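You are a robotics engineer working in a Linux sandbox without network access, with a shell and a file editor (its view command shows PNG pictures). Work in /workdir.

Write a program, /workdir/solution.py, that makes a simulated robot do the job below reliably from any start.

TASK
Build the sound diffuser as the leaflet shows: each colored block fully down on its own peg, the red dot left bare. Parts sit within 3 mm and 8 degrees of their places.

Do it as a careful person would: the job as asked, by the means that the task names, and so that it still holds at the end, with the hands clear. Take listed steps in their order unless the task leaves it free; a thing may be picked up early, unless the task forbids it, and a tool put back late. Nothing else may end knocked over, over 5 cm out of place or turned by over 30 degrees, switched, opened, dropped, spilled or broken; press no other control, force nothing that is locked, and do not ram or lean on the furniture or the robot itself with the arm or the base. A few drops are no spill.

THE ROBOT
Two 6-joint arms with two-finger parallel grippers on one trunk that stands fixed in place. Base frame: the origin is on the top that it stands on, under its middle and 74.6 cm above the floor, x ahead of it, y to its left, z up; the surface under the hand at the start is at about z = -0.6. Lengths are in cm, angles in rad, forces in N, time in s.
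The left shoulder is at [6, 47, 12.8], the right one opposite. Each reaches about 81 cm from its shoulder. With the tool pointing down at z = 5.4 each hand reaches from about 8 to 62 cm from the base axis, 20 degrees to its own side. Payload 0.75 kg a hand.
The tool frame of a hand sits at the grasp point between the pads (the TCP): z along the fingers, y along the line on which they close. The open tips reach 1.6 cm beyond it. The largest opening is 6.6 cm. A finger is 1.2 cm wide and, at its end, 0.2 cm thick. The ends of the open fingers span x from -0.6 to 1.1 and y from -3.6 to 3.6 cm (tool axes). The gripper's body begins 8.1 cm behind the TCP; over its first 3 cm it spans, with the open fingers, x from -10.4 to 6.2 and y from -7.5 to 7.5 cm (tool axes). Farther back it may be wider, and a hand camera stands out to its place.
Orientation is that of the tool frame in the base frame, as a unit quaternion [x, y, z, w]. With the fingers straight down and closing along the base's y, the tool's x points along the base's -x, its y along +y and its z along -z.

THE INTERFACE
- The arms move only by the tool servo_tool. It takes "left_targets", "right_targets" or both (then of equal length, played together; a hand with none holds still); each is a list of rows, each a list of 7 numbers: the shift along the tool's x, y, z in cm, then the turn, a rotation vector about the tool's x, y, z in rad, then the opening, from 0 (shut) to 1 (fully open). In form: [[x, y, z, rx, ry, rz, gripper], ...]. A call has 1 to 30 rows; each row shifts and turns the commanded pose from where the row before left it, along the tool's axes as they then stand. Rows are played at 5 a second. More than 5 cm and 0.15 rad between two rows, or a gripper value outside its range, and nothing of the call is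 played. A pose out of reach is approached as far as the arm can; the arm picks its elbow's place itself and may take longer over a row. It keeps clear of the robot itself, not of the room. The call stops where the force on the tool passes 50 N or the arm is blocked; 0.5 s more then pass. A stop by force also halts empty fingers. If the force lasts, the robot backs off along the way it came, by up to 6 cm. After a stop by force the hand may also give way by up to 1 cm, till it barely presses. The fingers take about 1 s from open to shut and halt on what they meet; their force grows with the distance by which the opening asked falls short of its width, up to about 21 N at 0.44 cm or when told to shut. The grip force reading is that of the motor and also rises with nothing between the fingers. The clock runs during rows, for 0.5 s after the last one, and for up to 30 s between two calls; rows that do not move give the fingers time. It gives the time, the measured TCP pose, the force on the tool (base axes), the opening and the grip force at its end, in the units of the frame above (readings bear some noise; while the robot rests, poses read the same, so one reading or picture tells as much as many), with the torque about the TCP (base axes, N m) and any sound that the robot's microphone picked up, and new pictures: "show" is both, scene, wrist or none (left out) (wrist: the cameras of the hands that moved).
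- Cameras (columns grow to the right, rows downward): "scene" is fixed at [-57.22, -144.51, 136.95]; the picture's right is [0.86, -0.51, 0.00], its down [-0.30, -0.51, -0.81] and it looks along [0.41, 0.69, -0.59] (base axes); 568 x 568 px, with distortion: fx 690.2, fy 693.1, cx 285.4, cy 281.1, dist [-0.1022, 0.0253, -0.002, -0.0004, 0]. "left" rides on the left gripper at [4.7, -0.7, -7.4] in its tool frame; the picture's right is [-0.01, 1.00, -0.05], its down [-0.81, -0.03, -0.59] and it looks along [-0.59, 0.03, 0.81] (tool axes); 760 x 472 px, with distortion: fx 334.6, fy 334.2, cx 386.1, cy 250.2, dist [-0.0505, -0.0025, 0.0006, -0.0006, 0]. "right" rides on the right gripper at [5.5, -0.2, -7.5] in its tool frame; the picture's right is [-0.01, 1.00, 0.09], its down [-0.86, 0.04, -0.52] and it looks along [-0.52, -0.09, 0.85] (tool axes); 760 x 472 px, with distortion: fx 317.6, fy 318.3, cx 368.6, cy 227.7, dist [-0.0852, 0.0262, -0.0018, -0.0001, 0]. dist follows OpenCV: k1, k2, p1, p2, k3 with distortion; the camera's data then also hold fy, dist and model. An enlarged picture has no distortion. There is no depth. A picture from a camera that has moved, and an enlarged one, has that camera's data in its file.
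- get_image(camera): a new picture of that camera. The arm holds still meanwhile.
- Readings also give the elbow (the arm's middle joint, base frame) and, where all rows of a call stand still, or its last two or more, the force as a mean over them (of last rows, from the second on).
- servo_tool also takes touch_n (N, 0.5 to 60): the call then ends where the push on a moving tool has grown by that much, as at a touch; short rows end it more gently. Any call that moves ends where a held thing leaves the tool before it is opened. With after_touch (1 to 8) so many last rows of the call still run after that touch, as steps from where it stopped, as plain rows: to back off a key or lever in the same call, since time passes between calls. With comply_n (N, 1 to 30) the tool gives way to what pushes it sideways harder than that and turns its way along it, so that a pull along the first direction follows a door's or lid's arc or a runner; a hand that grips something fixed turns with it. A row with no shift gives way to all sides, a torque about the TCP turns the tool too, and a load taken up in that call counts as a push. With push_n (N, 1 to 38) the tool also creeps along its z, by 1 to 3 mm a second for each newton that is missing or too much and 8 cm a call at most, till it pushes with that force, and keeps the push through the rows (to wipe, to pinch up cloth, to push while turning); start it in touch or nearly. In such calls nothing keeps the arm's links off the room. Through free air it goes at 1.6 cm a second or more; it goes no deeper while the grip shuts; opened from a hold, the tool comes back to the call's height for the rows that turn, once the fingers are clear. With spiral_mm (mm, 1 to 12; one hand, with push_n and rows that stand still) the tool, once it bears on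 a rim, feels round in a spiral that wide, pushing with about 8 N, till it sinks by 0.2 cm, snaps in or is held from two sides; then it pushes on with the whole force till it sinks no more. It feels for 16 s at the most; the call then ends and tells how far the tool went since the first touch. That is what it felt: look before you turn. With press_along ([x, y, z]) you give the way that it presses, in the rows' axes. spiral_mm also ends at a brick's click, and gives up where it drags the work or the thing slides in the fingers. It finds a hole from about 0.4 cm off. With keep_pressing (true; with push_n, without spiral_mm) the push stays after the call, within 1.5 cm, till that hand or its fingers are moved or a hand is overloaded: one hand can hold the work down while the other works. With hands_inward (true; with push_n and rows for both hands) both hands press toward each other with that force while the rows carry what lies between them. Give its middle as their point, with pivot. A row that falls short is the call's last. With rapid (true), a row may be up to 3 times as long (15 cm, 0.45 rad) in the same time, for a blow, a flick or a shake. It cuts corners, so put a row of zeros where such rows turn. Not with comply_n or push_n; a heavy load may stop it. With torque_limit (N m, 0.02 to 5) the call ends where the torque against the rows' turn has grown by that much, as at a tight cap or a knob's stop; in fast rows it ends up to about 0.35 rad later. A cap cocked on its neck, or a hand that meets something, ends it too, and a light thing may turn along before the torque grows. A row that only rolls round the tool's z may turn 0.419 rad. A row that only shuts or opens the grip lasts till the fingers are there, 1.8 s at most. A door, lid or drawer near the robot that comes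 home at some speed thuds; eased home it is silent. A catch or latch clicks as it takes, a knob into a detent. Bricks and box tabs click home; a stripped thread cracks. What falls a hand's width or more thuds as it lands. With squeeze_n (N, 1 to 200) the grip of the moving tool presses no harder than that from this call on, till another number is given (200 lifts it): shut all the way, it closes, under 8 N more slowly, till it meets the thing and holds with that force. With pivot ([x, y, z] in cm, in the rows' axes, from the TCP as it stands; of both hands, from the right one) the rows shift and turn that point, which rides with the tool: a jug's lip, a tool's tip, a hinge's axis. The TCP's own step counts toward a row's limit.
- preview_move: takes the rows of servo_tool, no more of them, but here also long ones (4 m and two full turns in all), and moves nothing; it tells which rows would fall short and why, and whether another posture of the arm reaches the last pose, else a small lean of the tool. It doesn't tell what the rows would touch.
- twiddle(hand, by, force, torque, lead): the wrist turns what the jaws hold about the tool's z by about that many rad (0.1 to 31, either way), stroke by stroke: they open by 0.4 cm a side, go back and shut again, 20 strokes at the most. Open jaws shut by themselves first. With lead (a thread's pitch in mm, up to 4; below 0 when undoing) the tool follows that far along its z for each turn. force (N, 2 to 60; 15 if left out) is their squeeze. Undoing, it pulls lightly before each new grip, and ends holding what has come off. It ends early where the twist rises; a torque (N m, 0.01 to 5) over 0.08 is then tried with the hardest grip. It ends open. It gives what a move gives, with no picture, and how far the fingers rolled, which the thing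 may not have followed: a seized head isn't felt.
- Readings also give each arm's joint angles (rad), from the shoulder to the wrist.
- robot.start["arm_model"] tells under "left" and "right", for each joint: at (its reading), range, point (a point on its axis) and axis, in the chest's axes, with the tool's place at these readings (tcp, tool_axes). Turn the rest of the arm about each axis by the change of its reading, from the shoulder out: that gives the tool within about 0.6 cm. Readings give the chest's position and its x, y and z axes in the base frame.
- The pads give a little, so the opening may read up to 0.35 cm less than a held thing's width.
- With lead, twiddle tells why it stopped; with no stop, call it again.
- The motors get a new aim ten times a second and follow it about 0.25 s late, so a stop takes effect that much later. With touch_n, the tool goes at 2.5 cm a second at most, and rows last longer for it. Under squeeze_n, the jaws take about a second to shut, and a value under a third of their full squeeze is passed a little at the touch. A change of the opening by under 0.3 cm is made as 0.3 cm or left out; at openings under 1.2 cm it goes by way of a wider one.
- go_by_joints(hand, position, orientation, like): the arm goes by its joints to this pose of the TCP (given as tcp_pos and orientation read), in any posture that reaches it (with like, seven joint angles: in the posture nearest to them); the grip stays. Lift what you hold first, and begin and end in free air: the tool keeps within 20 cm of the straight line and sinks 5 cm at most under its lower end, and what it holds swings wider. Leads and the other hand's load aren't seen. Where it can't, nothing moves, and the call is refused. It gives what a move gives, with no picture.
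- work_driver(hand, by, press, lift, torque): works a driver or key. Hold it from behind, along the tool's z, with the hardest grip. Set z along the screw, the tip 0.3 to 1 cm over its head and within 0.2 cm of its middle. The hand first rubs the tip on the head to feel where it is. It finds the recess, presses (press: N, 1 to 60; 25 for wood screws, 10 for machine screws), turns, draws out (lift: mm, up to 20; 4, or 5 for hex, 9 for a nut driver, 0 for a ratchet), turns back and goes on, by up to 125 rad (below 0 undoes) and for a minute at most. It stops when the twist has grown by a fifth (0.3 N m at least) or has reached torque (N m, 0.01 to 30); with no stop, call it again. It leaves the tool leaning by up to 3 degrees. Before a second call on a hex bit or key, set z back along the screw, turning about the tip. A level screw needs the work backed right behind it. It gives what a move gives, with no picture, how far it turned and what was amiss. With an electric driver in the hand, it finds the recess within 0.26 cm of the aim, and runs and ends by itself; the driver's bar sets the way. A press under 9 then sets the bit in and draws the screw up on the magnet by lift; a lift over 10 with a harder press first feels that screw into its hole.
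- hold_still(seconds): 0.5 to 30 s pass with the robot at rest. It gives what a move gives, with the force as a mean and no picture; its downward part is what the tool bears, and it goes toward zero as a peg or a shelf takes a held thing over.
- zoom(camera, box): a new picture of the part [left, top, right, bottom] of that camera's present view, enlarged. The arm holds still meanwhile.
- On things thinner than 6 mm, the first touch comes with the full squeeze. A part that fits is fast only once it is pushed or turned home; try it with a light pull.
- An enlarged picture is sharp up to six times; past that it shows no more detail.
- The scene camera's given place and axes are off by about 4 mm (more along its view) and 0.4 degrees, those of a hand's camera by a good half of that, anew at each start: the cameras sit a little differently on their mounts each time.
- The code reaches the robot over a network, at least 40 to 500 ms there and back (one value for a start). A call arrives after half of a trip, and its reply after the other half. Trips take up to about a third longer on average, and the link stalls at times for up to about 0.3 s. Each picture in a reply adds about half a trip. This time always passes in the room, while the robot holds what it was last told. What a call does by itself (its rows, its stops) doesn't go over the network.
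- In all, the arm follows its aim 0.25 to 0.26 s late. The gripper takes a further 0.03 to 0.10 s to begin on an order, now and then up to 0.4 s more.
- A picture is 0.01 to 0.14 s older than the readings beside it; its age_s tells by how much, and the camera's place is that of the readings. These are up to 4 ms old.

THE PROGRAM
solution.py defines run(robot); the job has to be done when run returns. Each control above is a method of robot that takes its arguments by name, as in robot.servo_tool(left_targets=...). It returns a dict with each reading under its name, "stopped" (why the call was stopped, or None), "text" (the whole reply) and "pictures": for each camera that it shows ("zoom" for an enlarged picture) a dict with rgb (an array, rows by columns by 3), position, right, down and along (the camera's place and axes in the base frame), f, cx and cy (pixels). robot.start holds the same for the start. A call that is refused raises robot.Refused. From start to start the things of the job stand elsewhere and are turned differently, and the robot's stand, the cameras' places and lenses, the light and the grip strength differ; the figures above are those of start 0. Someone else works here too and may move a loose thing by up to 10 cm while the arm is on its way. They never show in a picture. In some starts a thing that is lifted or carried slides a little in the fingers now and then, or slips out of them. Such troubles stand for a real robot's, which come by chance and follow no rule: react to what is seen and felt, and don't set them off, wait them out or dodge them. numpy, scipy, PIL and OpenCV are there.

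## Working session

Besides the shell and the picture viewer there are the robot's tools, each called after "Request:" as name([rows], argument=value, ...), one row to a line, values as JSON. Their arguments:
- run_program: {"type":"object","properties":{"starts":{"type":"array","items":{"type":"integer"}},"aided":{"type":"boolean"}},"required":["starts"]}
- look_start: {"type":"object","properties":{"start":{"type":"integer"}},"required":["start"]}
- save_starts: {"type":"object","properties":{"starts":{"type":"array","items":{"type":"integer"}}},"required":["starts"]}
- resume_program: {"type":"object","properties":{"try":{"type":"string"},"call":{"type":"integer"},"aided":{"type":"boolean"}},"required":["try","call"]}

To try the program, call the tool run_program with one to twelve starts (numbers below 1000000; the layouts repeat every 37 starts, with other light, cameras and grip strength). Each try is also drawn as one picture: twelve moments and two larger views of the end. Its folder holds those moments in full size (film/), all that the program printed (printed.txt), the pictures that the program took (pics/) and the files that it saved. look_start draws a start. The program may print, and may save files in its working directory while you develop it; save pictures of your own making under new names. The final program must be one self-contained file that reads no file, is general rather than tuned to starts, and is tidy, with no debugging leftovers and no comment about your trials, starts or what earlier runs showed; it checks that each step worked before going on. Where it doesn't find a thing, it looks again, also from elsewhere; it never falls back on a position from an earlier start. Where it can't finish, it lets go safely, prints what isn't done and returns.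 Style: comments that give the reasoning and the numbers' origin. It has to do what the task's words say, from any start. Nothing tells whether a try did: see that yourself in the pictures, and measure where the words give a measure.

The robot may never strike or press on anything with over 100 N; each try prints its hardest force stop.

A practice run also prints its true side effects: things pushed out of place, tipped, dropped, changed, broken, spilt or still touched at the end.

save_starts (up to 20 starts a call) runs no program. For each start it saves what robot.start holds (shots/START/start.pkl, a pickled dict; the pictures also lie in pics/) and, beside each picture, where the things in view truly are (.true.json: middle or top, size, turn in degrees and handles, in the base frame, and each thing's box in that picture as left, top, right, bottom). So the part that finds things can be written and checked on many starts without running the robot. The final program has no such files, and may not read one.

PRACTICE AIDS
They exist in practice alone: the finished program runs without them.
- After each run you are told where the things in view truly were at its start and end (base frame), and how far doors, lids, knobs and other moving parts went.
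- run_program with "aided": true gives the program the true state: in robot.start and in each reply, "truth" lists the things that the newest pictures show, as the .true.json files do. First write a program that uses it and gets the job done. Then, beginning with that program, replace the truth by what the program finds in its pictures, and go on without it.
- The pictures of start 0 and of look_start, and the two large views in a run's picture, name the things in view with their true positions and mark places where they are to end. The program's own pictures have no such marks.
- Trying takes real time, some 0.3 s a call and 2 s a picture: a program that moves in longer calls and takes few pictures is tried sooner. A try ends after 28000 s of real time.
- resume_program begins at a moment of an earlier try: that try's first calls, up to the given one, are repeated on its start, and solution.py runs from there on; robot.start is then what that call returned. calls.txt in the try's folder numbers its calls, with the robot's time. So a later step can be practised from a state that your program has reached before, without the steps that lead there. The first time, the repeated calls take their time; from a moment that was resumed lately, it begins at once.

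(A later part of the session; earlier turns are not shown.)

View /workdir/runs/030_start1201/film.png

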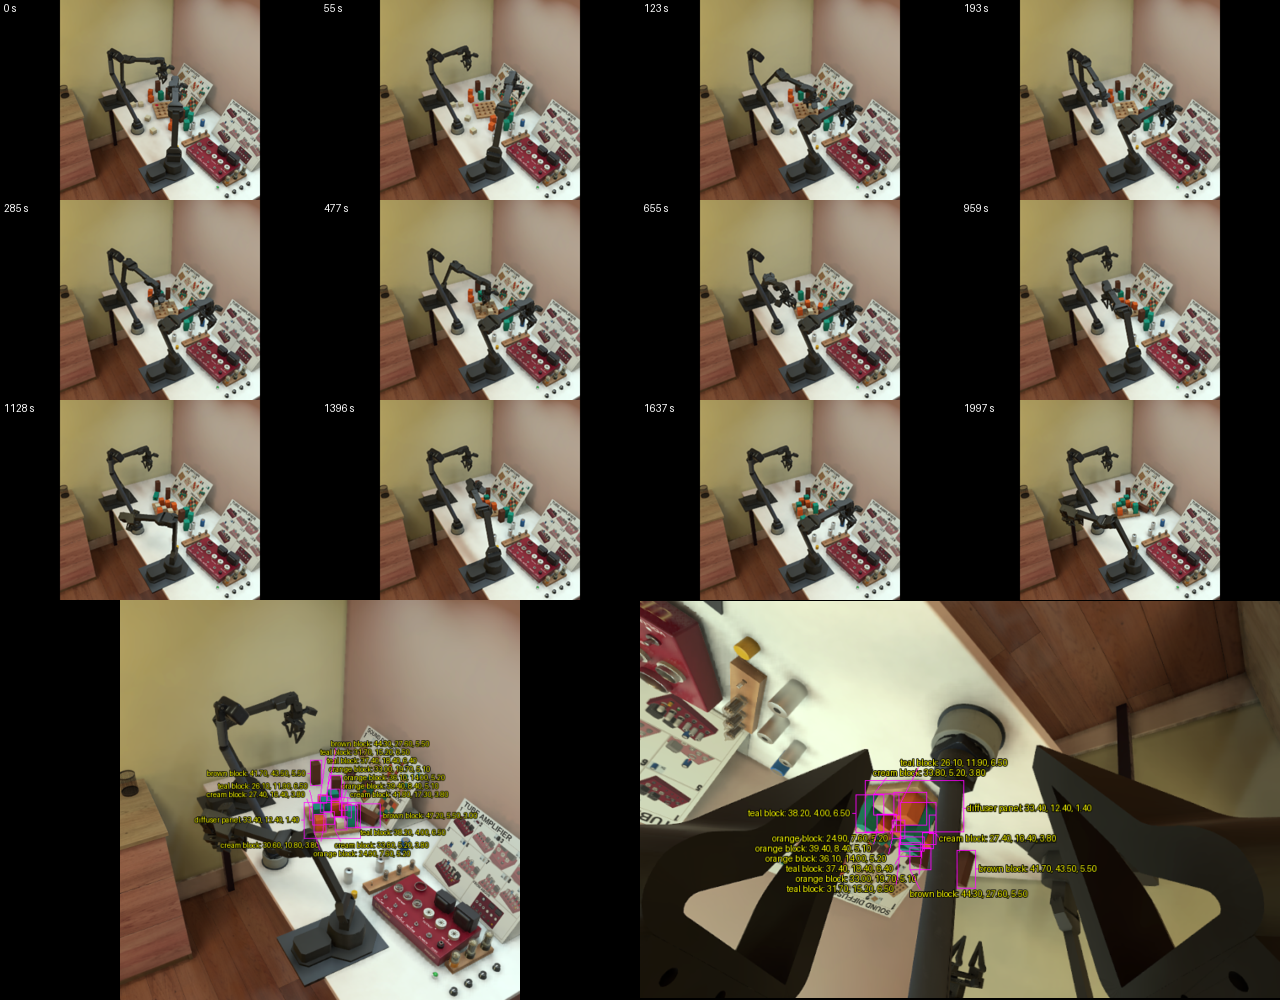

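```bash
cd /workdir && ls && wc -l src/*.py && cat build.sh && cat tmp/sub.py && cat src/70_job.py
```

```text
build.sh
exp
pics
runs
shots
solution.py
src
start0
tmp
    20 src/00_head.py
    53 src/10_geometry.py
   188 src/20_shapes.py
   289 src/30_view.py
   162 src/35_fit.py
   187 src/40_find.py
   178 src/45_survey.py
   216 src/47_track.py
   212 src/50_arm.py
   234 src/55_room.py
   199 src/60_plan.py
   385 src/70_job.py
   106 src/90_debug.py
  2429 total
#!/bin/bash
# build.sh [debug]
cd /workdir; python3 - "$1" <<'P'
import glob,sys
fs=sorted(glob.glob('src/[0-8]*.py'))+(['src/90_debug.py'] if sys.argv[1]=='debug' else [])
open('solution.py','w').write('\n\n\n'.join(open(f).read().strip('\n') for f in fs)+'\n')
P
python3 -c "compile(open('/workdir/solution.py').read(),'s','exec')" && wc -l solution.py
def sub(f,a,b):
    f='/workdir/src/'+[x for x in __import__('os').listdir('/workdir/src') if x.startswith(str(f))][0]
    s=open(f).read(); assert s.count(a)==1,(f,a,s.count(a)); open(f,'w').write(s.replace(a,b))
# ---------------------------------------------------------------- the job

# Points of the table that each hand looks at in turn. The views overlap and cover all that the arms reach.
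SURVEY = ([(54, 38), (36, 40), (14, 38), (6, 16), (18, 22), (20, 6), (32, 18), (38, 8), (50, 20)],
          [(60, -16), (46, -18), (30, -20), (10, -20), (10, -4), (30, -4), (46, -4), (62, 0)])
SEARCH = list(itertools.product((16, 46), (-20, 8, 36)))     # where to look for a block that has gone missing


class GiveUp(Exception):
    """The job cannot be carried further."""


class Job:
    def __init__(self, robot):
        self.arms = [Arm(robot, side) for side in ("left", "right")]
        self.world, self.plan = None, {}
        self.focus = np.zeros(3)       # where the work was last going on
        self.aim = None                # the tool pose that the present step leads to

    # ---- looking

    def survey(self):
        """Map the table and read the leaflet, looking again from other places if either fails."""
        def swing_to(T):
            stopped = arm.drive.follow(swing(arm.linkage, arm.drive.reading, T))
            if stopped:           # a picture from where the hand has got to serves as well
                print("While looking round:", stopped)

        for arm in self.arms:
            swing_to(arm.above(arm.tool, arm.rest[2, 3]))
            swing_to(arm.rest)
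        views = []
        for aside in ((0, 0), (5, -4), (-4, 5)):
            for arm, targets in zip(self.arms, SURVEY):
                own = []
                for target in targets:
                    swing_to(arm.viewpoint(np.add(target, aside)))
                    own.append(arm.eye.view())
                swing_to(arm.rest)
                if arm.eye.white is None:
                    arm.eye.set_up(own)
                for view in own:
                    view.prepare()
                views += own
            world, placed = map_table(views)
            leaflet = world and read_leaflet(world, placed)
            if leaflet:
                self.world, (self.plan, sheet) = world, leaflet
                world.fixtures = [sheet] + STANDS + walls(world, sheet)
                world.clutter = map_clutter(world, placed)
                return
        raise GiveUp("the leaflet's chart could not be read" if world else "the panel was not found")

    def look(self, arm):
        """Take a picture, and fit to it the block in the hand, the hand's pose and the things around."""
        view = arm.eye.view()
        view.prepare()
        if self.has_lost_block(arm):
            raise Mishap("the block is no longer in the fingers")
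        if arm.load:
            share, hold = fit_hold(view, arm.load.kind, arm.expected_hold, self.world.scale)
            arm.hold_is_sure = share > 0.5
            if arm.hold_is_sure:
                arm.hold = hold
                # Weak fits that each began at the last one would add up their errors.
                if shows_side(arm.eye, hold, self.world.scale) or slid_by(arm.expected_hold, hold, 0.2):
                    arm.expected_hold = hold
            arm.load.T = view.tool @ arm.hold
        locate(self.world, view, ((1.2, 0), (1.2, 2), (2, 0)))
        if arm.load:
            arm.load.T = view.tool @ arm.hold
            # When this view is used again the block will be elsewhere, so what it hides is marked now.
            hidden = grown(view.silhouette([arm.load], self.world.scale), 2)
            view.rim, view.blind = view.rim | hidden, view.blind | hidden
        return view

    def confirm(self, view, bodies):
        """Make sure that the bodies are where they should be, by the share of their edges that the view shows.

        A cream block in the hand's shadow may show only half of them. So may the panel's grid if it is one peg off.
        """
        # Any other block that has clearly gone from its place may now stand in the way.
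        others = [([block], 0.2) for block in self.world.in_state("loose") if not self.world.setbacks]
        for group, least in [(bodies, 0.4 if bodies[0].kind == "cream" else 0.55)] + others:
            count, share = agreement(self.world, view, group)
            if count > 20 and share < least:
                self.focus = group[0].T[:3, 3]
                raise Mishap(f"{group[0].name} is not where it was")

    def look_at(self, target, merit):
        """Look from the best camera place by merit(places). A hand that holds a block does the looking itself."""
        arms = [arm for arm in self.arms if arm.load] or self.arms
        _, T, arm = max(((*arm.vantage(self.world, target, merit), arm) for arm in arms),
                        key=lambda option: option[0] - 0.2 * option[2].resting)
        if T is None:
            return []
        self.use(arm)
        arm.travel(self.world, T)
        if not arm.load:
            arm.drive.set_opening(FULL_OPENING)
        return [self.look(arm)]

    def take_stock(self):
        """Find out anew where things are: round the last place of work and, while any is missing, farther off."""
        def novelty(cameras):
            apart = [norm(cameras - view.camera[:3, 3], axis=1) for view in views[-5:]]
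            return np.min([np.full(len(cameras), 25)] + apart, axis=0) / 25 + unit(cameras - target)[:, 2]

        world, views = self.world, []
        for arm in self.arms:
            self.has_lost_block(arm)
        farther = sorted(SEARCH, key=lambda place: norm(place - self.focus[:2]))
        for place in [self.focus, self.focus, world.panel.T[:3, 3]] + farther:
            target, earlier = np.r_[place[:2], world.table + 3], len(views)
            for _ in range(3):
                views += self.look_at(target, novelty)
            if len(views) > earlier:
                check_panel(world, views[earlier:])
                revise(world, views[-6:], target, self.plan)
                self.recheck_seats(views[earlier:])
                if not any(world.missing(colour) for colour in COUNT):
                    break
        for block in world.in_state("askew"):
            for _ in range(3):
                if not block.hole_known:
                    target = block.middle(world.scale)
                    views += self.look_at(target, lambda at: 4 * end_in_sight(world, block, at) + novelty(at))
                    find_hole(world, views[-6:], block)

    def recheck_seats(self, views):
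        """Later work may have tilted a block on its peg. One that shows well and can be got at is pressed again."""
        world = self.world
        for block in world.in_state("seated"):
            before = block.T
            fit_on_peg(world, views, block)
            count, share = edges_found(views, [block], world.bodies(), world.scale)
            aside, high = seating_error(world, block)
            wrong = count > 35 and share > 0.8 and max(aside, high - 0.05) > leeway(block) + 0.04
            if wrong and pressing_pose(world, self.arms, block)[0]:
                block.state = "proud"
            else:
                block.T = before

    # ---- handling

    def use(self, arm):
        """The arms work in turn: the other one gets out of the way."""
        for other in self.arms:
            if other is not arm and not other.resting:
                other.travel(self.world, other.rest)

    def has_lost_block(self, arm):
        """The jaws shut further once a block has slipped out. Where it went, only pictures can tell."""
        width = BLOCK * self.world.scale
        lost = arm.load is not None and arm.drive.width < width - 0.7
        if lost:
            self.world.blocks.remove(arm.load)
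            self.focus, arm.load = arm.tool[:3, 3], None
            arm.drive.set_opening(width + FINGER_GAP)
        return lost

    def take(self, move):
        arm, block, world = move.arm, move.block, self.world
        turn, self.focus = inverse(block.T) @ move.start, block.middle(world.scale)
        # The hand comes down in the plane of its jaws.
        way = unit(UP - move.start[2, 1] * move.start[:3, 1])

        def grasp(rise=0.0):
            return shift(*rise * way) @ block.T @ turn @ inverse(move.hold)

        self.aim = grasp()
        self.use(arm)
        # Things may have been moved: look from above the tallest of them, and again from just over the block.
        arm.travel(world, arm.above(grasp(3.5), max(grasp(7)[2, 3], world.table + 15)))
        opening = opening_for(move.hold, world.scale) - block.hemmed_in * FINGER_GAP / 2
        arm.drive.set_opening(opening)
        self.confirm(self.look(arm), [block])
        arm.settle(grasp(3.5), 0.4)
        self.confirm(self.look(arm), [block])
        arm.settle(grasp(3.5), 0.2)
        arm.settle(grasp(), 0.2)
        arm.drive.set_opening(0)
        # The pads give by up to 0.35 cm. Across its short axis a cream block is 0.5 cm narrower.
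        if not BLOCK * world.scale - 0.42 < arm.drive.width < opening - 0.4:
            arm.drive.set_opening(opening)
            world.blocks.remove(block)
            raise Mishap(f"the fingers have not got hold of {block.name}")
        arm.load, arm.has_missed = block, False
        arm.hold = arm.expected_hold = inverse(arm.tool) @ block.T @ turn
        block.state, block.hemmed_in = "held", False
        arm.go(shift(*1.5 * way) @ arm.tool)
        self.look(arm)

    def let_go(self, arm, T, cell=None):
        block, arm.load = arm.load, None
        block.T, block.cell, block.state = T, cell, "proud" if cell else "loose" if T[2, 2] > 0.95 else "askew"
        arm.drive.set_opening(opening_for(arm.hold, self.world.scale))
        arm.go(shift(z=3.5) @ arm.tool)

    def set_down(self, move):
        """Put the held block on the table."""
        arm = move.arm
        arm.travel(self.world, shift(z=2.5) @ move.goal @ inverse(arm.hold))
        # The last aim lies a little too low, so that the block surely bears on the table when it is let go.
        for rise in (0.8, -0.25):
            self.look(arm)
            if has_slid(move):
                return
            try:
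                arm.go(shift(z=rise) @ move.goal @ inverse(arm.hold), speed=3.0)
            except Mishap:        # it has touched down early
                break
        self.let_go(arm, move.goal)

    def offset(self, move):
        """How the held block lies against its seat, from a new picture."""
        world = self.world
        self.confirm(self.look(move.arm), [world.panel] + world.in_state("seated"))
        return difference(move.block.T, world.seat(move.cell, move.goal))

    def line_up(self, move, rise):
        """Bring the held block to that height over its seat, by pictures that show both. False if it has slid."""
        arm, world = move.arm, self.world
        for _ in range(5):
            arm.settle(shift(z=rise) @ world.seat(move.cell, move.goal) @ inverse(arm.hold), 0.08, speed=5.0)
            off = self.offset(move) - np.r_[rise * UP, 0, 0, 0]
            if has_slid(move):
                return False
            # The peg's chamfer takes up about 2.5 mm; half of that is left for the way down.
            if norm(off[:2]) < 0.13 and abs(off[2]) < 0.35 and norm(off[3:]) < 0.025:
                break
        if norm(off[:2]) > 0.25 or norm(off[3:]) > 0.05:
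            raise Mishap("the block could not be lined up")
        return True

    def insert(self, move):
        """Push the held block home on its peg."""
        arm, world = move.arm, self.world
        entry, peg = entry_height(world, move.cell), PEG_HEIGHT * world.scale

        def tool_at(rise):
            return shift(z=rise) @ world.seat(move.cell, move.goal) @ inverse(arm.hold)

        arm.travel(world, tool_at(entry + 1))
        self.offset(move)
        # The gap to its neighbours is 3 mm, so it is lined up above each one's top.
        rises = np.arange(entry, peg + 2, -2.5 * world.scale)
        if has_slid(move) or not all(self.line_up(move, rise) for rise in rises):
            return
        for _ in range(3):
            if not self.line_up(move, peg + 0.6):
                return
            arm.go(tool_at(peg - 0.45), speed=2.5)
            self.look(arm)
            off = difference(move.block.T, world.seat(move.cell, move.goal))
            # Once the peg is in the hole there is no way back: the panel would come up with the block.
            if off[2] < peg - 0.25 or (norm(off[:2]) < 0.25 and norm(off[3:]) < 0.06):
                break
        else:
            raise Mishap("the hole has missed the peg")
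        # A hole that has found the peg slides over its 2 mm chamfer with next to no force.
        felt_home = arm.push_down(tool_at(0), 10, 24, gate=peg - 0.13)
        self.let_go(arm, world.seat(move.cell, move.goal), move.cell)
        self.check_seat(arm, move.block, felt_home)

    def press(self, block):
        """Press on the top of a block that the grip alone did not get home. A push fit takes 28 N at most."""
        world, self.focus = self.world, block.T[:3, 3]
        block.presses += 1
        arm, T = pressing_pose(world, self.arms, block)
        if not arm:
            raise Mishap(f"no hand can get at {block.name} to press it down")
        top = pressing_point(block, world.scale)
        off = apply(block.T, top) - apply(world.seat(block.cell, block.T), top)
        self.aim = T
        self.use(arm)
        arm.drive.set_opening(0)
        arm.travel(world, shift(*off + 2 * UP) @ T)
        arm.settle(shift(*off + 0.4 * UP) @ T, 0.15, speed=3.0)
        felt_home = arm.push_down(T, 27, 33, off[:2])
        arm.go(shift(z=max(2, entry_height(world, block.cell) - top[2])) @ arm.tool)
        arm.drive.set_opening(FULL_OPENING)
        self.check_seat(arm, block, felt_home)

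    def check_seat(self, arm, block, felt_home):
        """Measure how a block sits on its peg, and count it as seated if it is fully down and upright."""
        world, views = self.world, [self.look(arm)]
        # From here a cream block shows little but its top. Its lean is clear only from where a side shows too.
        for turn in (0, 0.8, -0.8, 2.4, -2.4) if block.kind == "cream" else ():
            T = shift(*apply(pose((yaw_of(arm.tool) + turn) * UP), (4, 0, 1))) @ arm.tool
            if arm.is_free(world, T, 1.5):
                arm.go(T)
                views.append(self.look(arm))
                break
        if not fit_on_peg(world, views, block):
            world.blocks.remove(block)
            raise Mishap("the block has not stayed on its peg")
        aside, high = seating_error(world, block)
        # The picture gives the height only to about 1 mm, so a firm stop that the hand has felt counts as well.
        if max(aside, high - 0.05 * felt_home) < leeway(block):
            block.T, block.state, world.setbacks = world.seat(block.cell, block.T), "seated", []
        elif block.presses > 1 and high > 0.8 * PEG_HEIGHT:
            block.state, block.cell, block.presses, block.hole_known = "askew", None, 0, False
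            raise Mishap("the block does not go onto its peg")
        else:
            place_block(world, block, self.plan)

    # ---- the whole

    def open_cells(self, colour):
        filled = [block.cell for block in self.world.in_state("seated")]
        return [cell for cell in PEG_CELLS if self.plan[cell] == colour and cell not in filled]

    def unfinished(self):
        """The colours that still have a peg to be filled, in the leaflet's order."""
        return [colour for colour in HEIGHT if self.open_cells(colour)]

    def step(self):
        """Do the next thing: bring on the block in the hand, press one that stands proud, or fetch another."""
        world, colour = self.world, self.unfinished()[0]
        holder = next((arm for arm in self.arms if arm.load), None)
        blocks = [block for block in world.in_state("loose", "askew") if block.kind == colour]
        if holder:
            move = onward_move(world, holder, self.open_cells(colour) if holder.load.kind == colour else [])
        elif world.in_state("proud"):
            return self.press(world.in_state("proud")[0])
        elif blocks:
            move = next_move(world, self.arms, blocks, self.open_cells(colour))
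        else:
            raise Mishap(f"one of the {colour} blocks is missing")
        if not move.arm:
            raise Mishap(f"there is no way to get any {colour} block to its peg")
        if not holder:
            self.take(move)
        if not has_slid(move):
            self.focus, self.aim = move.goal[:3, 3], move.goal @ inverse(move.hold)
            (self.insert if move.cell else self.set_down)(move)

    def build(self):
        self.survey()
        world, self.focus = self.world, self.world.panel.T[:3, 3]
        in_doubt = any(world.missing(colour) for colour in COUNT)
        for _ in range(8 * len(PEG_CELLS)):
            try:
                self.aim = None
                if in_doubt or not self.unfinished():      # the finished work, too, is looked over once more
                    self.take_stock()
                if not self.unfinished():
                    return
                in_doubt = False
                self.step()
            except Mishap as mishap:
                in_doubt = True
                world.setbacks.append(self.aim)
                if len(world.setbacks) > 9:
                    raise GiveUp(mishap) from None
                print("Looking again:", mishap)
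        raise GiveUp("too many steps were needed")

    def withdraw(self):
        """Put down what is still held, and take both hands away."""
        for arm in self.arms:
            for _ in range(4):
                try:
                    if arm.load and not self.has_lost_block(arm):
                        move = onward_move(self.world, arm, [])
                        if move.arm:
                            self.set_down(move)
                    elif not arm.resting:
                        arm.travel(self.world, arm.rest)
                except Mishap as mishap:
                    print("While withdrawing:", mishap)


def run(robot):
    job = Job(robot)
    try:
        job.build()
        print("The diffuser is built.")
    except (GiveUp, robot.Refused) as reason:
        print("Not finished:", reason)
        for colour in job.unfinished() if job.world else COUNT:
            print(f"Not every {colour} block is down on its peg.")
    if job.world:
        job.withdraw()
```

```bash
cd /workdir && cat src/47_track.py src/50_arm.py
```

```text
# ---------------------------------------------------------------- keeping track

def refit_block(views, kind, T, screens, scale, slack, spread, anchor):
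    """Fit a block from the pose T. While edges stay unmatched, search by steps up to that spread about the anchor.

    Returns the share of its edges that was found, and its pose.
    """
    def fitted(guess):
        body = Body(kind, guess)
        fit_body(views, body, screens, scale, slack, (6, 4, 3, 2, 2), anchor)
        return edges_found(views, [body], screens, scale)[1], body.T

    best = fitted(T)
    for steps in np.outer((0.25, 1), spread):
        if best[0] < 0.85:
            guesses = stepped(T, anchor, np.random.default_rng(0).normal(0, steps, (3000, 6)))
            depths = [view.expected(screens, scale)[0] + 0.3 for view in views]
            other = fitted(best_pose(views, SHAPES[kind], guesses, scale, steps / 4, anchor, depths)[1])
            best = other if other[0] > best[0] + 0.1 else best
    return best


def is_square(holds):
    """Whether the jaws lie flat on two sides of a block that has this pose, or these, in tool axes."""
    return holds[..., 1, 1] > np.cos(0.1)


def shows_side(eye, hold, scale):
    """Whether the camera sees a side of the held block. Its top alone gives its lean only to about 3 degrees."""
    return abs(apply(inverse(hold), eye.mount[:3, 3])[0]) > BLOCK * scale / 2 + 0.15


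def slid_by(before, after, distance):
    """Whether a held block has moved by more than that distance at the pads, or has swung by over 0.1 rad."""
    return (norm(apply(inverse(after), PADS) - apply(inverse(before), PADS)) > distance
            or norm(difference(after, before)[3:]) > 0.1)


def fit_hold(view, kind, hold, scale):
    """What refit_block() gives for the block in the fingers, in tool axes. It can slide and swing between the pads."""
    tool, view.tool = view.tool, np.eye(4)
    # The jaws centre a block, and mostly they square it up as well.
    squared = pose((0, np.arctan2(hold[0, 2], hold[2, 2]), 0), hold[:3, 3] * (1, 0, 1))
    fits = [refit_block([view], kind, start, [], scale, (0.3, 0.08, 0.3, twist, 0.05, twist),
                        (0.6, 0.03, 0.6, twist, 0.25, twist), apply(inverse(start), PADS))
            for start, twist in [(squared, 0.015)] + ([] if is_square(hold) else [(hold, 0.08)])]
    view.tool = tool
    return max(fits, key=lambda fit: fit[0])


def fit_on_peg(world, views, block):
    """Fit a block that was left on a peg, where it may stand proud or cocked. Returns whether it is there."""
    seat = world.seat(block.cell, block.T)
    # The hole has under a millimetre of play, but a block can lean about its peg by 0.25 rad.
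    share, block.T = refit_block(views, block.kind, seat, world.others(block), world.scale,
                                 slack=(0.06, 0.06, 0.3, 0.05, 0.05, 0.04), spread=(0.15, 0.15, 0.6, 0.12, 0.12, 0.05),
                                 anchor=PEG_HEIGHT / 2 * UP)
    # A fit that sinks into the panel has matched something else.
    return share > 0.5 and block.T[2, 3] > seat[2, 3] - 0.35


def seating_error(world, block):
    """How far a block's middle lies beside and above its place on the peg. A lean counts as lying beside it."""
    half = HEIGHT[block.kind] * world.scale / 2
    off = difference(block.T @ shift(z=half), world.seat(block.cell, block.T) @ shift(z=half))
    return max(norm(off[:2]), norm(off[3:5]) * max(half, 3)), off[2]


def leeway(block):
    """The seating error that is let pass: under half of the task's 3 mm, and more once pressing has been tried."""
    return 0.12 + 0.03 * block.presses


def place_block(world, block, plan):
    """Give a newly found block its state: upright on the table, caught on a peg meant for it, or askew."""
    block.state, block.cell = "askew", None
    if block.T[2, 2] > 0.99 and block.T[2, 3] < world.table + 0.6:
        block.T, block.state = pose(yaw_of(block.T) * UP, (*block.middle(world.scale)[:2], world.table)), "loose"
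    for cell in PEG_CELLS:
        off = difference(block.T, world.seat(cell, block.T))
        # Level with the peg's top, the hole has to be well over it; lower down, it must have found the peg.
        caught = norm(off[:2]) < 0.4 and abs(off[5]) < 0.2 or norm(off[:2]) < 1 and off[2] < 0.7 * PEG_HEIGHT
        if plan[cell] == block.kind and caught and off[2] < 1.5 * PEG_HEIGHT and norm(off[3:5]) < 0.3:
            block.state, block.cell = "proud", cell


def odd_places(world, views, scenes, colour, around):
    """Up to four points in space where the views agree on something of that colour that the world doesn't hold."""
    grid = np.moveaxis(np.mgrid[-20:21, -20:21, 1:18], 0, -1) + (*around[:2], world.table)
    votes = np.zeros(grid.shape[:3])
    for view, (depths, colours) in zip(views, scenes):
        known = np.zeros_like(view.edges)
        known[view.index(visible_edges(view, world.bodies(), world.bodies(), world.scale, spacing=3)[2])] = True
        # A thing is odd by its colour or, like cream on the table, by lying between edges that nothing explains.
        odd = ~grown(~grown(view.edges & ~grown(known, 4) & ~view.blind, 25), 24)
        odd |= ~np.take_along_axis(view.classes, colours[None], 0)[0]
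        at = view.index(view.project(grid))
        shown = ~view.blind[at] & (norm(grid - view.camera[:3, 3], axis=-1) < depths[at])
        votes += shown * np.where(view.classes[COLOURS.index(colour)], odd, -1)[at]
    votes = ndimage.uniform_filter(votes, 3) * (world.room(grid, world.bodies()) > 1)
    places = []
    while len(places) < 4 and votes.max() > 0.8:
        places.append(grid.reshape(-1, 3)[ndimage.gaussian_filter(np.maximum(votes, 0) ** 4, 1).argmax()])
        votes[norm(grid - places[-1], axis=-1) < 4.5] = 0
    return places


def stray_blocks(world, views, colour, around):
    """Blocks of that colour in any attitude, as they may lie after a fall, that roughly fit all the views."""
    shape, scale, random = SHAPES[colour], world.scale, np.random.default_rng(0)
    scenes = [view.expected(world.bodies(), scale) for view in views]
    half, depths = shape.boxes[0, 1] * scale, [scene[0] + 0.3 for scene in scenes]
    for place in odd_places(world, views, scenes, colour, around):
        anchors = random.normal(0, 0.6, (8000, 3)) + np.outer(random.uniform(1.5, 2 * half[2] - 1.5, 8000), UP)
        guesses = poses_through(Rotation.from_quat(random.normal(size=(8000, 4))), anchors, place)
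        lowest = guesses[:, 2, 3] + guesses[:, 2, 2] * half[2] - abs(guesses[:, 2, :3]) @ half
        guesses[:, 2, 3] += np.maximum(world.table - lowest, 0)
        _, T = best_pose(views, shape, guesses, scale, (0.4, 0.4, 0.6, 0.15, 0.15, 0.15), half * UP, depths, keep=5)
        yield Body(colour, T)


def overlap(world, block, others):
    """How deep a block would reach into the table or into the other bodies."""
    points = apply(block.T, block.shape.spot_places[:, 0] * world.scale)
    points = np.vstack([points, (points + block.middle(world.scale)) / 2])
    boxes = [(body.T, *body.shape.boxes[0] * world.scale) for body in others]
    depths = [-box_distance(points, T @ pose(at=centre), half) for T, centre, half in boxes]
    return max(np.max(depths), world.table - points[:, 2].min())


def find_missing(world, views, colour, around):
    """The best supported block of that colour that the world doesn't hold yet, or None."""
    flat = (block for view in views for lying in (False, True) for _, block in find_blocks(world, view, colour, lying))
    best, most = None, 12
    for candidates in (flat, stray_blocks(world, views, colour, around)):
        for block in candidates:
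            fit_body(views, block, world.bodies(), world.scale, SLACK["askew"])
            votes = support(world, views, block)
            if votes > most and overlap(world, block, world.bodies()) < 0.5:
                best, most = block, votes
        if best and edges_found(views, [best], world.bodies(), world.scale)[1] > 0.8:
            break
    return best


def find_hole(world, views, block):
    """Turn a block's pose so that its hole is where the views show it, or opposite an end that they show plain."""
    def turned(T, turn):
        return T @ pose(at=middle) @ pose(turn) @ pose(at=-middle)

    def hole_votes(T):
        facing_it = [view for view in views if unit(T[:3, 3] - view.camera[:3, 3]) @ T[:3, 2] > 0.3]
        count, share = edges_found(facing_it, [Body("hole", T)], others, world.scale, spacing=3)
        return count * (share - 0.3)

    middle, others = block.shape.boxes[0, 0] * world.scale, world.others(block)
    options = []
    # A cream block is so nearly a cube that any of its axes may have been taken for the short one.
    for turn in np.pi / 2 * np.eye(3)[[2, 0, 1] if block.kind == "cream" else [2]]:
        body = Body(block.kind, turned(block.T, turn))
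        fit_body(views, body, others, world.scale, SLACK["askew"])
        share, ends = edges_found(views, [body], others, world.scale)[1], [body.T, turned(body.T, (0, np.pi, 0))]
        votes = [hole_votes(T) for T in ends]
        lead = votes[0] - votes[1]
        likely = 0.1 * (abs(body.T[2, 2]) > 0.99) - max(overlap(world, body, others) - 0.1, 0)
        options.append((share + likely + max(*votes, 0) / 30, ends[int(lead < 0)], abs(lead) > 3 and max(votes) > -2))
    _, block.T, block.hole_known = max(options, key=lambda option: option[0])


def end_in_sight(world, block, cameras):
    """How squarely each camera place faces an end of the block, where nothing stands between."""
    (T, half), others, merits = block.box(world.scale), world.others(block), []
    for way in (-1, 1):
        end = apply(T, way * half * UP)
        sights = unit(cameras - end)
        lines = end + np.linspace(sights, 15 * sights, 15, axis=1)
        merits.append(way * sights @ T[:3, 2] * (world.room(lines, others).min(1) > 0.3))
    return np.max(merits, axis=0)


def check_panel(world, views):
    """Follow the panel if it has been moved, which someone may do by up to 10 cm."""
    def share():
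        return edges_found(views, [world.panel] + world.in_state("seated"), world.bodies(), world.scale)

    places, (count, before) = [body.T for body in world.bodies()], share()
    if count > 60 and before < 0.75:
        refind_panel(world, views, 12)
        if share()[1] > max(before + 0.1, 0.45):
            for view in views:
                locate(world, view)
        else:
            for body, T in zip(world.bodies(), places):
                body.T = T


def revise(world, views, around, plan):
    """Drop the blocks that fresh views don't show where they were, and look for all that are missing."""
    def doubtful(block):
        count, share = edges_found(views, [block], world.bodies(), world.scale)
        if block.state == "seated":        # its lower edges lie in dark gaps, and it doesn't come off by itself
            return count > 60 and share < 0.25
        return block.state != "held" and count > 20 and (share < 0.65 or support(world, views, block) < 0)

    doubted = [block for block in world.blocks if doubtful(block)]
    world.blocks = [block for block in world.blocks if block not in doubted]
    for colour in reversed(HEIGHT):
        while world.missing(colour) and (block := find_missing(world, views, colour, around)):
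            find_hole(world, views, block)
            place_block(world, block, plan)
            world.blocks.append(block)
    # Some were only hidden by a block that had fallen in front of them.
    for block in doubted:
        possible = world.missing(block.kind) and overlap(world, block, world.bodies()) < 0.5
        if possible and support(world, views, block) > -5:
            world.blocks.append(block)
# ---------------------------------------------------------------- the arms

class Linkage:
    """Closed-form kinematics of one arm, with the lengths and ranges of its arm_model.

    Joints: waist azimuth, upper arm from the vertical, elbow bend, forearm roll, wrist bend, tool roll.
    """

    def __init__(self, model, chest):
        point, at = np.array(model["point"]), model["at"]
        self.shoulder = point[1] + chest
        upper, fore = point[3] - point[1], point[5] - point[3]
        self.upper, self.fore, self.hand = norm(upper), norm(fore), norm(model["tcp"] - point[5])
        # The upper arm is cranked, so its line is offset against the shoulder and elbow readings.
        self.crank = at[3] - np.arccos(unit(upper) @ unit(fore))
        self.limits = np.array(model["range"])[[0, 1, 3, 4, 5, 6]] + self.crank * np.c_[[0, 1, -1, 0, 0, 0]]
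        # The upper arm stays over its own base plate. A straight elbow or wrist is singular, so both stay bent.
        self.limits[[1, 2, 4], 0] = -0.35, 0.15, 0.15

    def joints(self, T):
        """Joint angles for one tool pose or a stack of them (a straight elbow if out of reach)."""
        wrist = T[..., :3, 3] - self.hand * T[..., :3, 2] - self.shoulder
        span, a, b = norm(wrist, axis=-1), self.upper, self.fore
        waist = np.arctan2(wrist[..., 1], wrist[..., 0])
        elbow = np.arccos(np.clip((span ** 2 - a * a - b * b) / (2 * a * b), -1, 1))
        upper = np.arccos(wrist[..., 2] / span) - np.arctan2(b * np.sin(elbow), a + b * np.cos(elbow))
        forearm = Rotation.from_euler("ZY", np.stack([waist, upper + elbow], -1)).as_matrix()
        M = np.swapaxes(forearm, -1, -2) @ T[..., :3, :3]
        return np.stack([waist, upper, elbow, np.arctan2(M[..., 1, 2], M[..., 0, 2]),
                         np.arccos(np.clip(M[..., 2, 2], -1, 1)), np.arctan2(M[..., 2, 1], -M[..., 2, 0])], -1)

    def _frames(self, q):
        steps = [pose(q[0] * UP, self.shoulder), pose((0, q[1], 0)), pose((0, q[2], 0), self.upper * UP),
                 pose(q[3] * UP, self.fore * UP), pose((0, q[4], 0)), pose(q[5] * UP, self.hand * UP)]
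        return np.array(list(itertools.accumulate(steps, np.matmul)))

    def tool(self, q):
        return self._frames(q)[-1]

    def axes(self, q):
        """Each joint's axis, and a point on it."""
        frames = self._frames(q)
        return frames[np.arange(6), :3, [2, 1, 1, 2, 1, 2]], frames[:, :3, 3]

    def spine(self, T):
        """Points along the forearm and the outer half of the upper arm, for a stack of tool poses."""
        waist, upper = self.joints(T)[:, :2].T
        along = np.c_[np.sin(upper) * np.cos(waist), np.sin(upper) * np.sin(waist), np.cos(upper)]
        elbow = self.shoulder + self.upper * along
        wrist = T[:, :3, 3] - self.hand * T[:, :3, 2]
        return np.hstack([np.linspace(wrist, elbow, 10, axis=1), np.linspace(elbow, self.shoulder, 9, axis=1)[:, 1:5]])

    def margin(self, T, offsets=0.0):
        """Angle by which the joint nearest to a limit stays inside it."""
        q = wrap(self.joints(T) - offsets)
        # The plate is narrow, and a wall may stand beside it: outwards, the crank may lean 0.17 rad (5 cm) at most.
        sideways = 0.17 - (q[..., 1] - self.crank) * np.sin(q[..., 0]) * np.sign(self.shoulder[1])
        return np.minimum(np.minimum(q - self.limits[:, 0], self.limits[:, 1] - q).min(-1), sideways)


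class Drive:
    """Moves one arm along tool poses as the motors read them, making up for joint friction.

    A joint sticks until its command leads it by a dead band, so whenever a joint has to reverse,
    its command is first thrown across that band.
    """

    STIFFNESS = np.array([45, 240, 210, 60, 32, 10]) * 100   # N cm/rad: the motors' torque against their lag

    def __init__(self, robot, side):
        self.robot, self.side = robot, side
        self.linkage = Linkage(robot.start["arm_model"][side], robot.start["chest position"])
        self.band = np.array([2.0, 14.0, 5.0, 1.5, 2.0, 2.0]) * 1e-3   # rad; first guess, refined in follow()
        self.heading = np.zeros(6)                                    # way each joint was last driven
        self.grip = 1.0
        self._read(robot.start)
        self._assume_free()

    def _read(self, reply):
        self.reply = reply
        self.reading = pose(Rotation.from_quat(reply[self.side + "_orientation"]).as_matrix(),
                            reply[self.side + "_tcp_pos"])
        self.width, self.force = reply[self.side + "_grip_width"], np.array(reply[self.side + "_force"])

    def _burden(self, q):
        """Each joint's friction against that at 45 cm reach. The shoulder's grows with the weight that it bears."""
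        reach = self.linkage.upper * np.sin(q[1]) + self.linkage.fore * np.sin(q[1] + q[2])
        return np.array([1, reach / 45, 1, 1, 1, 1])

    def _free_lead(self, q):
        """By how much the commands lead the joints in free air: the dead band, and the shoulder's sag."""
        return self._burden(q) * (self.band * self.heading - (0, 0.009, 0, 0, 0, 0))

    def _assume_free(self):
        """The robot's own command can't be read, but in free air it follows from the reading."""
        q = self.linkage.joints(self.reading)
        self.command = self.linkage.tool(q + self._free_lead(q))

    def _strain(self):
        """By how much more the commands lead than they would in free air."""
        q = self.linkage.joints(self.reading)
        return wrap(self.linkage.joints(self.command) - q) - self._free_lead(q)

    def _send(self, commands, rest):
        """Play one command a row, then rest for some rows. Returns why the robot stopped early, or None."""
        rows = []
        for command in commands:
            step = difference(command, self.command)
            parts = int(max(norm(step[:3]) / 4.9, norm(step[3:]) / 0.145)) + 1   # a row's limits
            for _ in range(parts):
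                rows.append([*(step.reshape(2, 3) @ self.command[:3, :3] / parts).ravel().tolist(), self.grip])
                self.command = moved(self.command, step / parts)
        rows += [[0.0] * 6 + [self.grip]] * rest
        for i in range(0, len(rows), 30):
            self._read(self.robot.servo_tool(**{self.side + "_targets": rows[i:i + 30]}))
            if self.reply["stopped"]:
                # A stop puts the robot's command where the tool is.
                self.command, self.heading = self.reading, np.zeros(6)
                return self.reply["stopped"]
        return None

    def set_opening(self, opening):
        grip = float(np.clip(opening / FULL_OPENING, 0, 1))
        if grip != self.grip:
            self.grip = grip
            self._send([], 2)

    def follow(self, path):
        """Go through the readings, one a row. Returns what kept the arm from getting to the last, or None."""
        self._assume_free()
        start, heading = self.reading, self.heading.copy()
        first = self.linkage.joints(start)
        extreme, commands = first.copy(), []
        for q in self.linkage.joints(np.array(path)):
            # The motors move in steps of 1.5 mrad, so a smaller reversal is not worth a throw.
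            going = (abs(q - extreme) > 1.5e-3) | ((q - extreme) * self.heading > 0)
            self.heading[going], extreme[going] = np.sign(q - extreme)[going], q[going]
            commands.append(self.linkage.tool(q + self._free_lead(q)))
        stopped = self._send(commands, 1)
        if stopped:
            return stopped
        way, miss = difference(path[-1], start)[:3], difference(self.reading, path[-1])[:3]
        # Friction and sag leave a few millimetres, and 3 % of a long way. More means that something is in the way.
        landed = way[2] < 0 and miss[2] > 0.9 + 0.05 * norm(way) and self.force[2] > 0
        if landed or norm(miss) > 2.5 + 0.03 * norm(way):
            self.relax()
            return "the arm was held up"
        if norm(way) < 6:         # each joint that was clearly reversed has measured its dead band
            reversed_ = (self.heading * heading < 0) & (abs(extreme - first) > 4e-3)
            shortfall = np.clip(self._strain() * self.heading, -0.01, 0.01)
            self.band = np.clip(self.band + 0.06 * reversed_ * shortfall, 0, 0.025)
        return None

    def _give(self, tool):
        """How far each joint yields for each newton with which the finger tips press down, with the tool there."""
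        axes, origins = self.linkage.axes(self.linkage.joints(tool))
        return -np.cross(axes, apply(tool, PADS) - origins)[:, 2] / self.STIFFNESS

    def bear_down(self, aim, force, tool):
        """Press harder by that force, and steer towards the reading `aim`; `tool` is the tool's true pose.

        Each joint is given its own share of the load. A command that merely lies lower would make
        the soft arm stretch out and drag the panel along.
        """
        # The joints' friction changes with the load, which draws the tool in by about 0.1 mm a newton.
        out = 0.01 * force * unit((tool[:3, 3] - self.linkage.shoulder)[:2])
        q = self.linkage.joints(shift(*out) @ moved(self.reading, 0.6 * difference(aim, self.reading)))
        return self._send([self.linkage.tool(q + self._free_lead(q) + self._strain() + force * self._give(tool))], 0)

    def pressing(self):
        """The downward force that the joints' strain amounts to; it is steadier than the force reading."""
        give = self._give(self.reading)
        return (self._strain() * self.STIFFNESS) @ give / ((give * self.STIFFNESS) @ give)

    def relax(self):
        """Take the load off, unless the robot has already given way by itself."""
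        if self.pressing() < 25 or self.force[2] > 0.3 * self.pressing():
            q = self.linkage.joints(self.reading)
            free = q + self._free_lead(q)
            self._send([self.linkage.tool(free + share * self._strain()) for share in (0.6, 0.3, 0)], 0)


def easing(rows):
    """Fractions of the way, row by row, for a move that would take `rows` rows at its top speed."""
    n = int(np.ceil(rows + min(3 * rows, 2) + 1e-9))
    speed = np.minimum(np.minimum(np.arange(n) + 1.5, np.arange(n, 0, -1) - 0.4) / 2.5, 1)
    return np.cumsum(speed) / speed.sum()


def straight(A, B, speed=10.0):
    """Poses along the straight line from A to B; speed in cm/s at five rows a second."""
    step = difference(B, A)
    return [moved(A, f * step) for f in easing(max(norm(step[:3]) * 5 / speed, norm(step[3:]) / 0.12))]


def swing(linkage, A, B, turning=(0, 1), speed=17.0):
    """Poses from A to B round the shoulder. The tool turns on the given part of the way, within its joint's range."""
    def polar(T):
        q, out = linkage.joints(T), T[:3, 3] - linkage.shoulder
        azimuth = np.arctan2(out[1], out[0])
        return np.r_[azimuth, norm(out[:2]), out[2], T[:3, 2] @ pose(azimuth * UP)[:3, :3], q[5]]

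    def at(v):
        z = unit(v[3:6])
        y = unit(np.cross(z, [-1, 0, 0]))
        T = pose(v[0] * UP, linkage.shoulder) @ pose(np.c_[np.cross(y, z), y, z], (v[1], 0, v[2]))
        return T @ pose((v[6] - linkage.joints(T)[5]) * UP)

    a, b = polar(A), polar(B)
    turn = abs(b[6] - a[6]) + abs(b[0] - a[0]) / 2 + norm(b[3:6] - a[3:6])
    rows = max(norm(B[:3, 3] - A[:3, 3]) * 5 / speed, turn / 0.12 / np.ptp(turning))
    return [at(a + np.repeat([f, np.interp(f, turning, (0, 1))], (3, 4)) * (b - a)) for f in easing(rows)]
```

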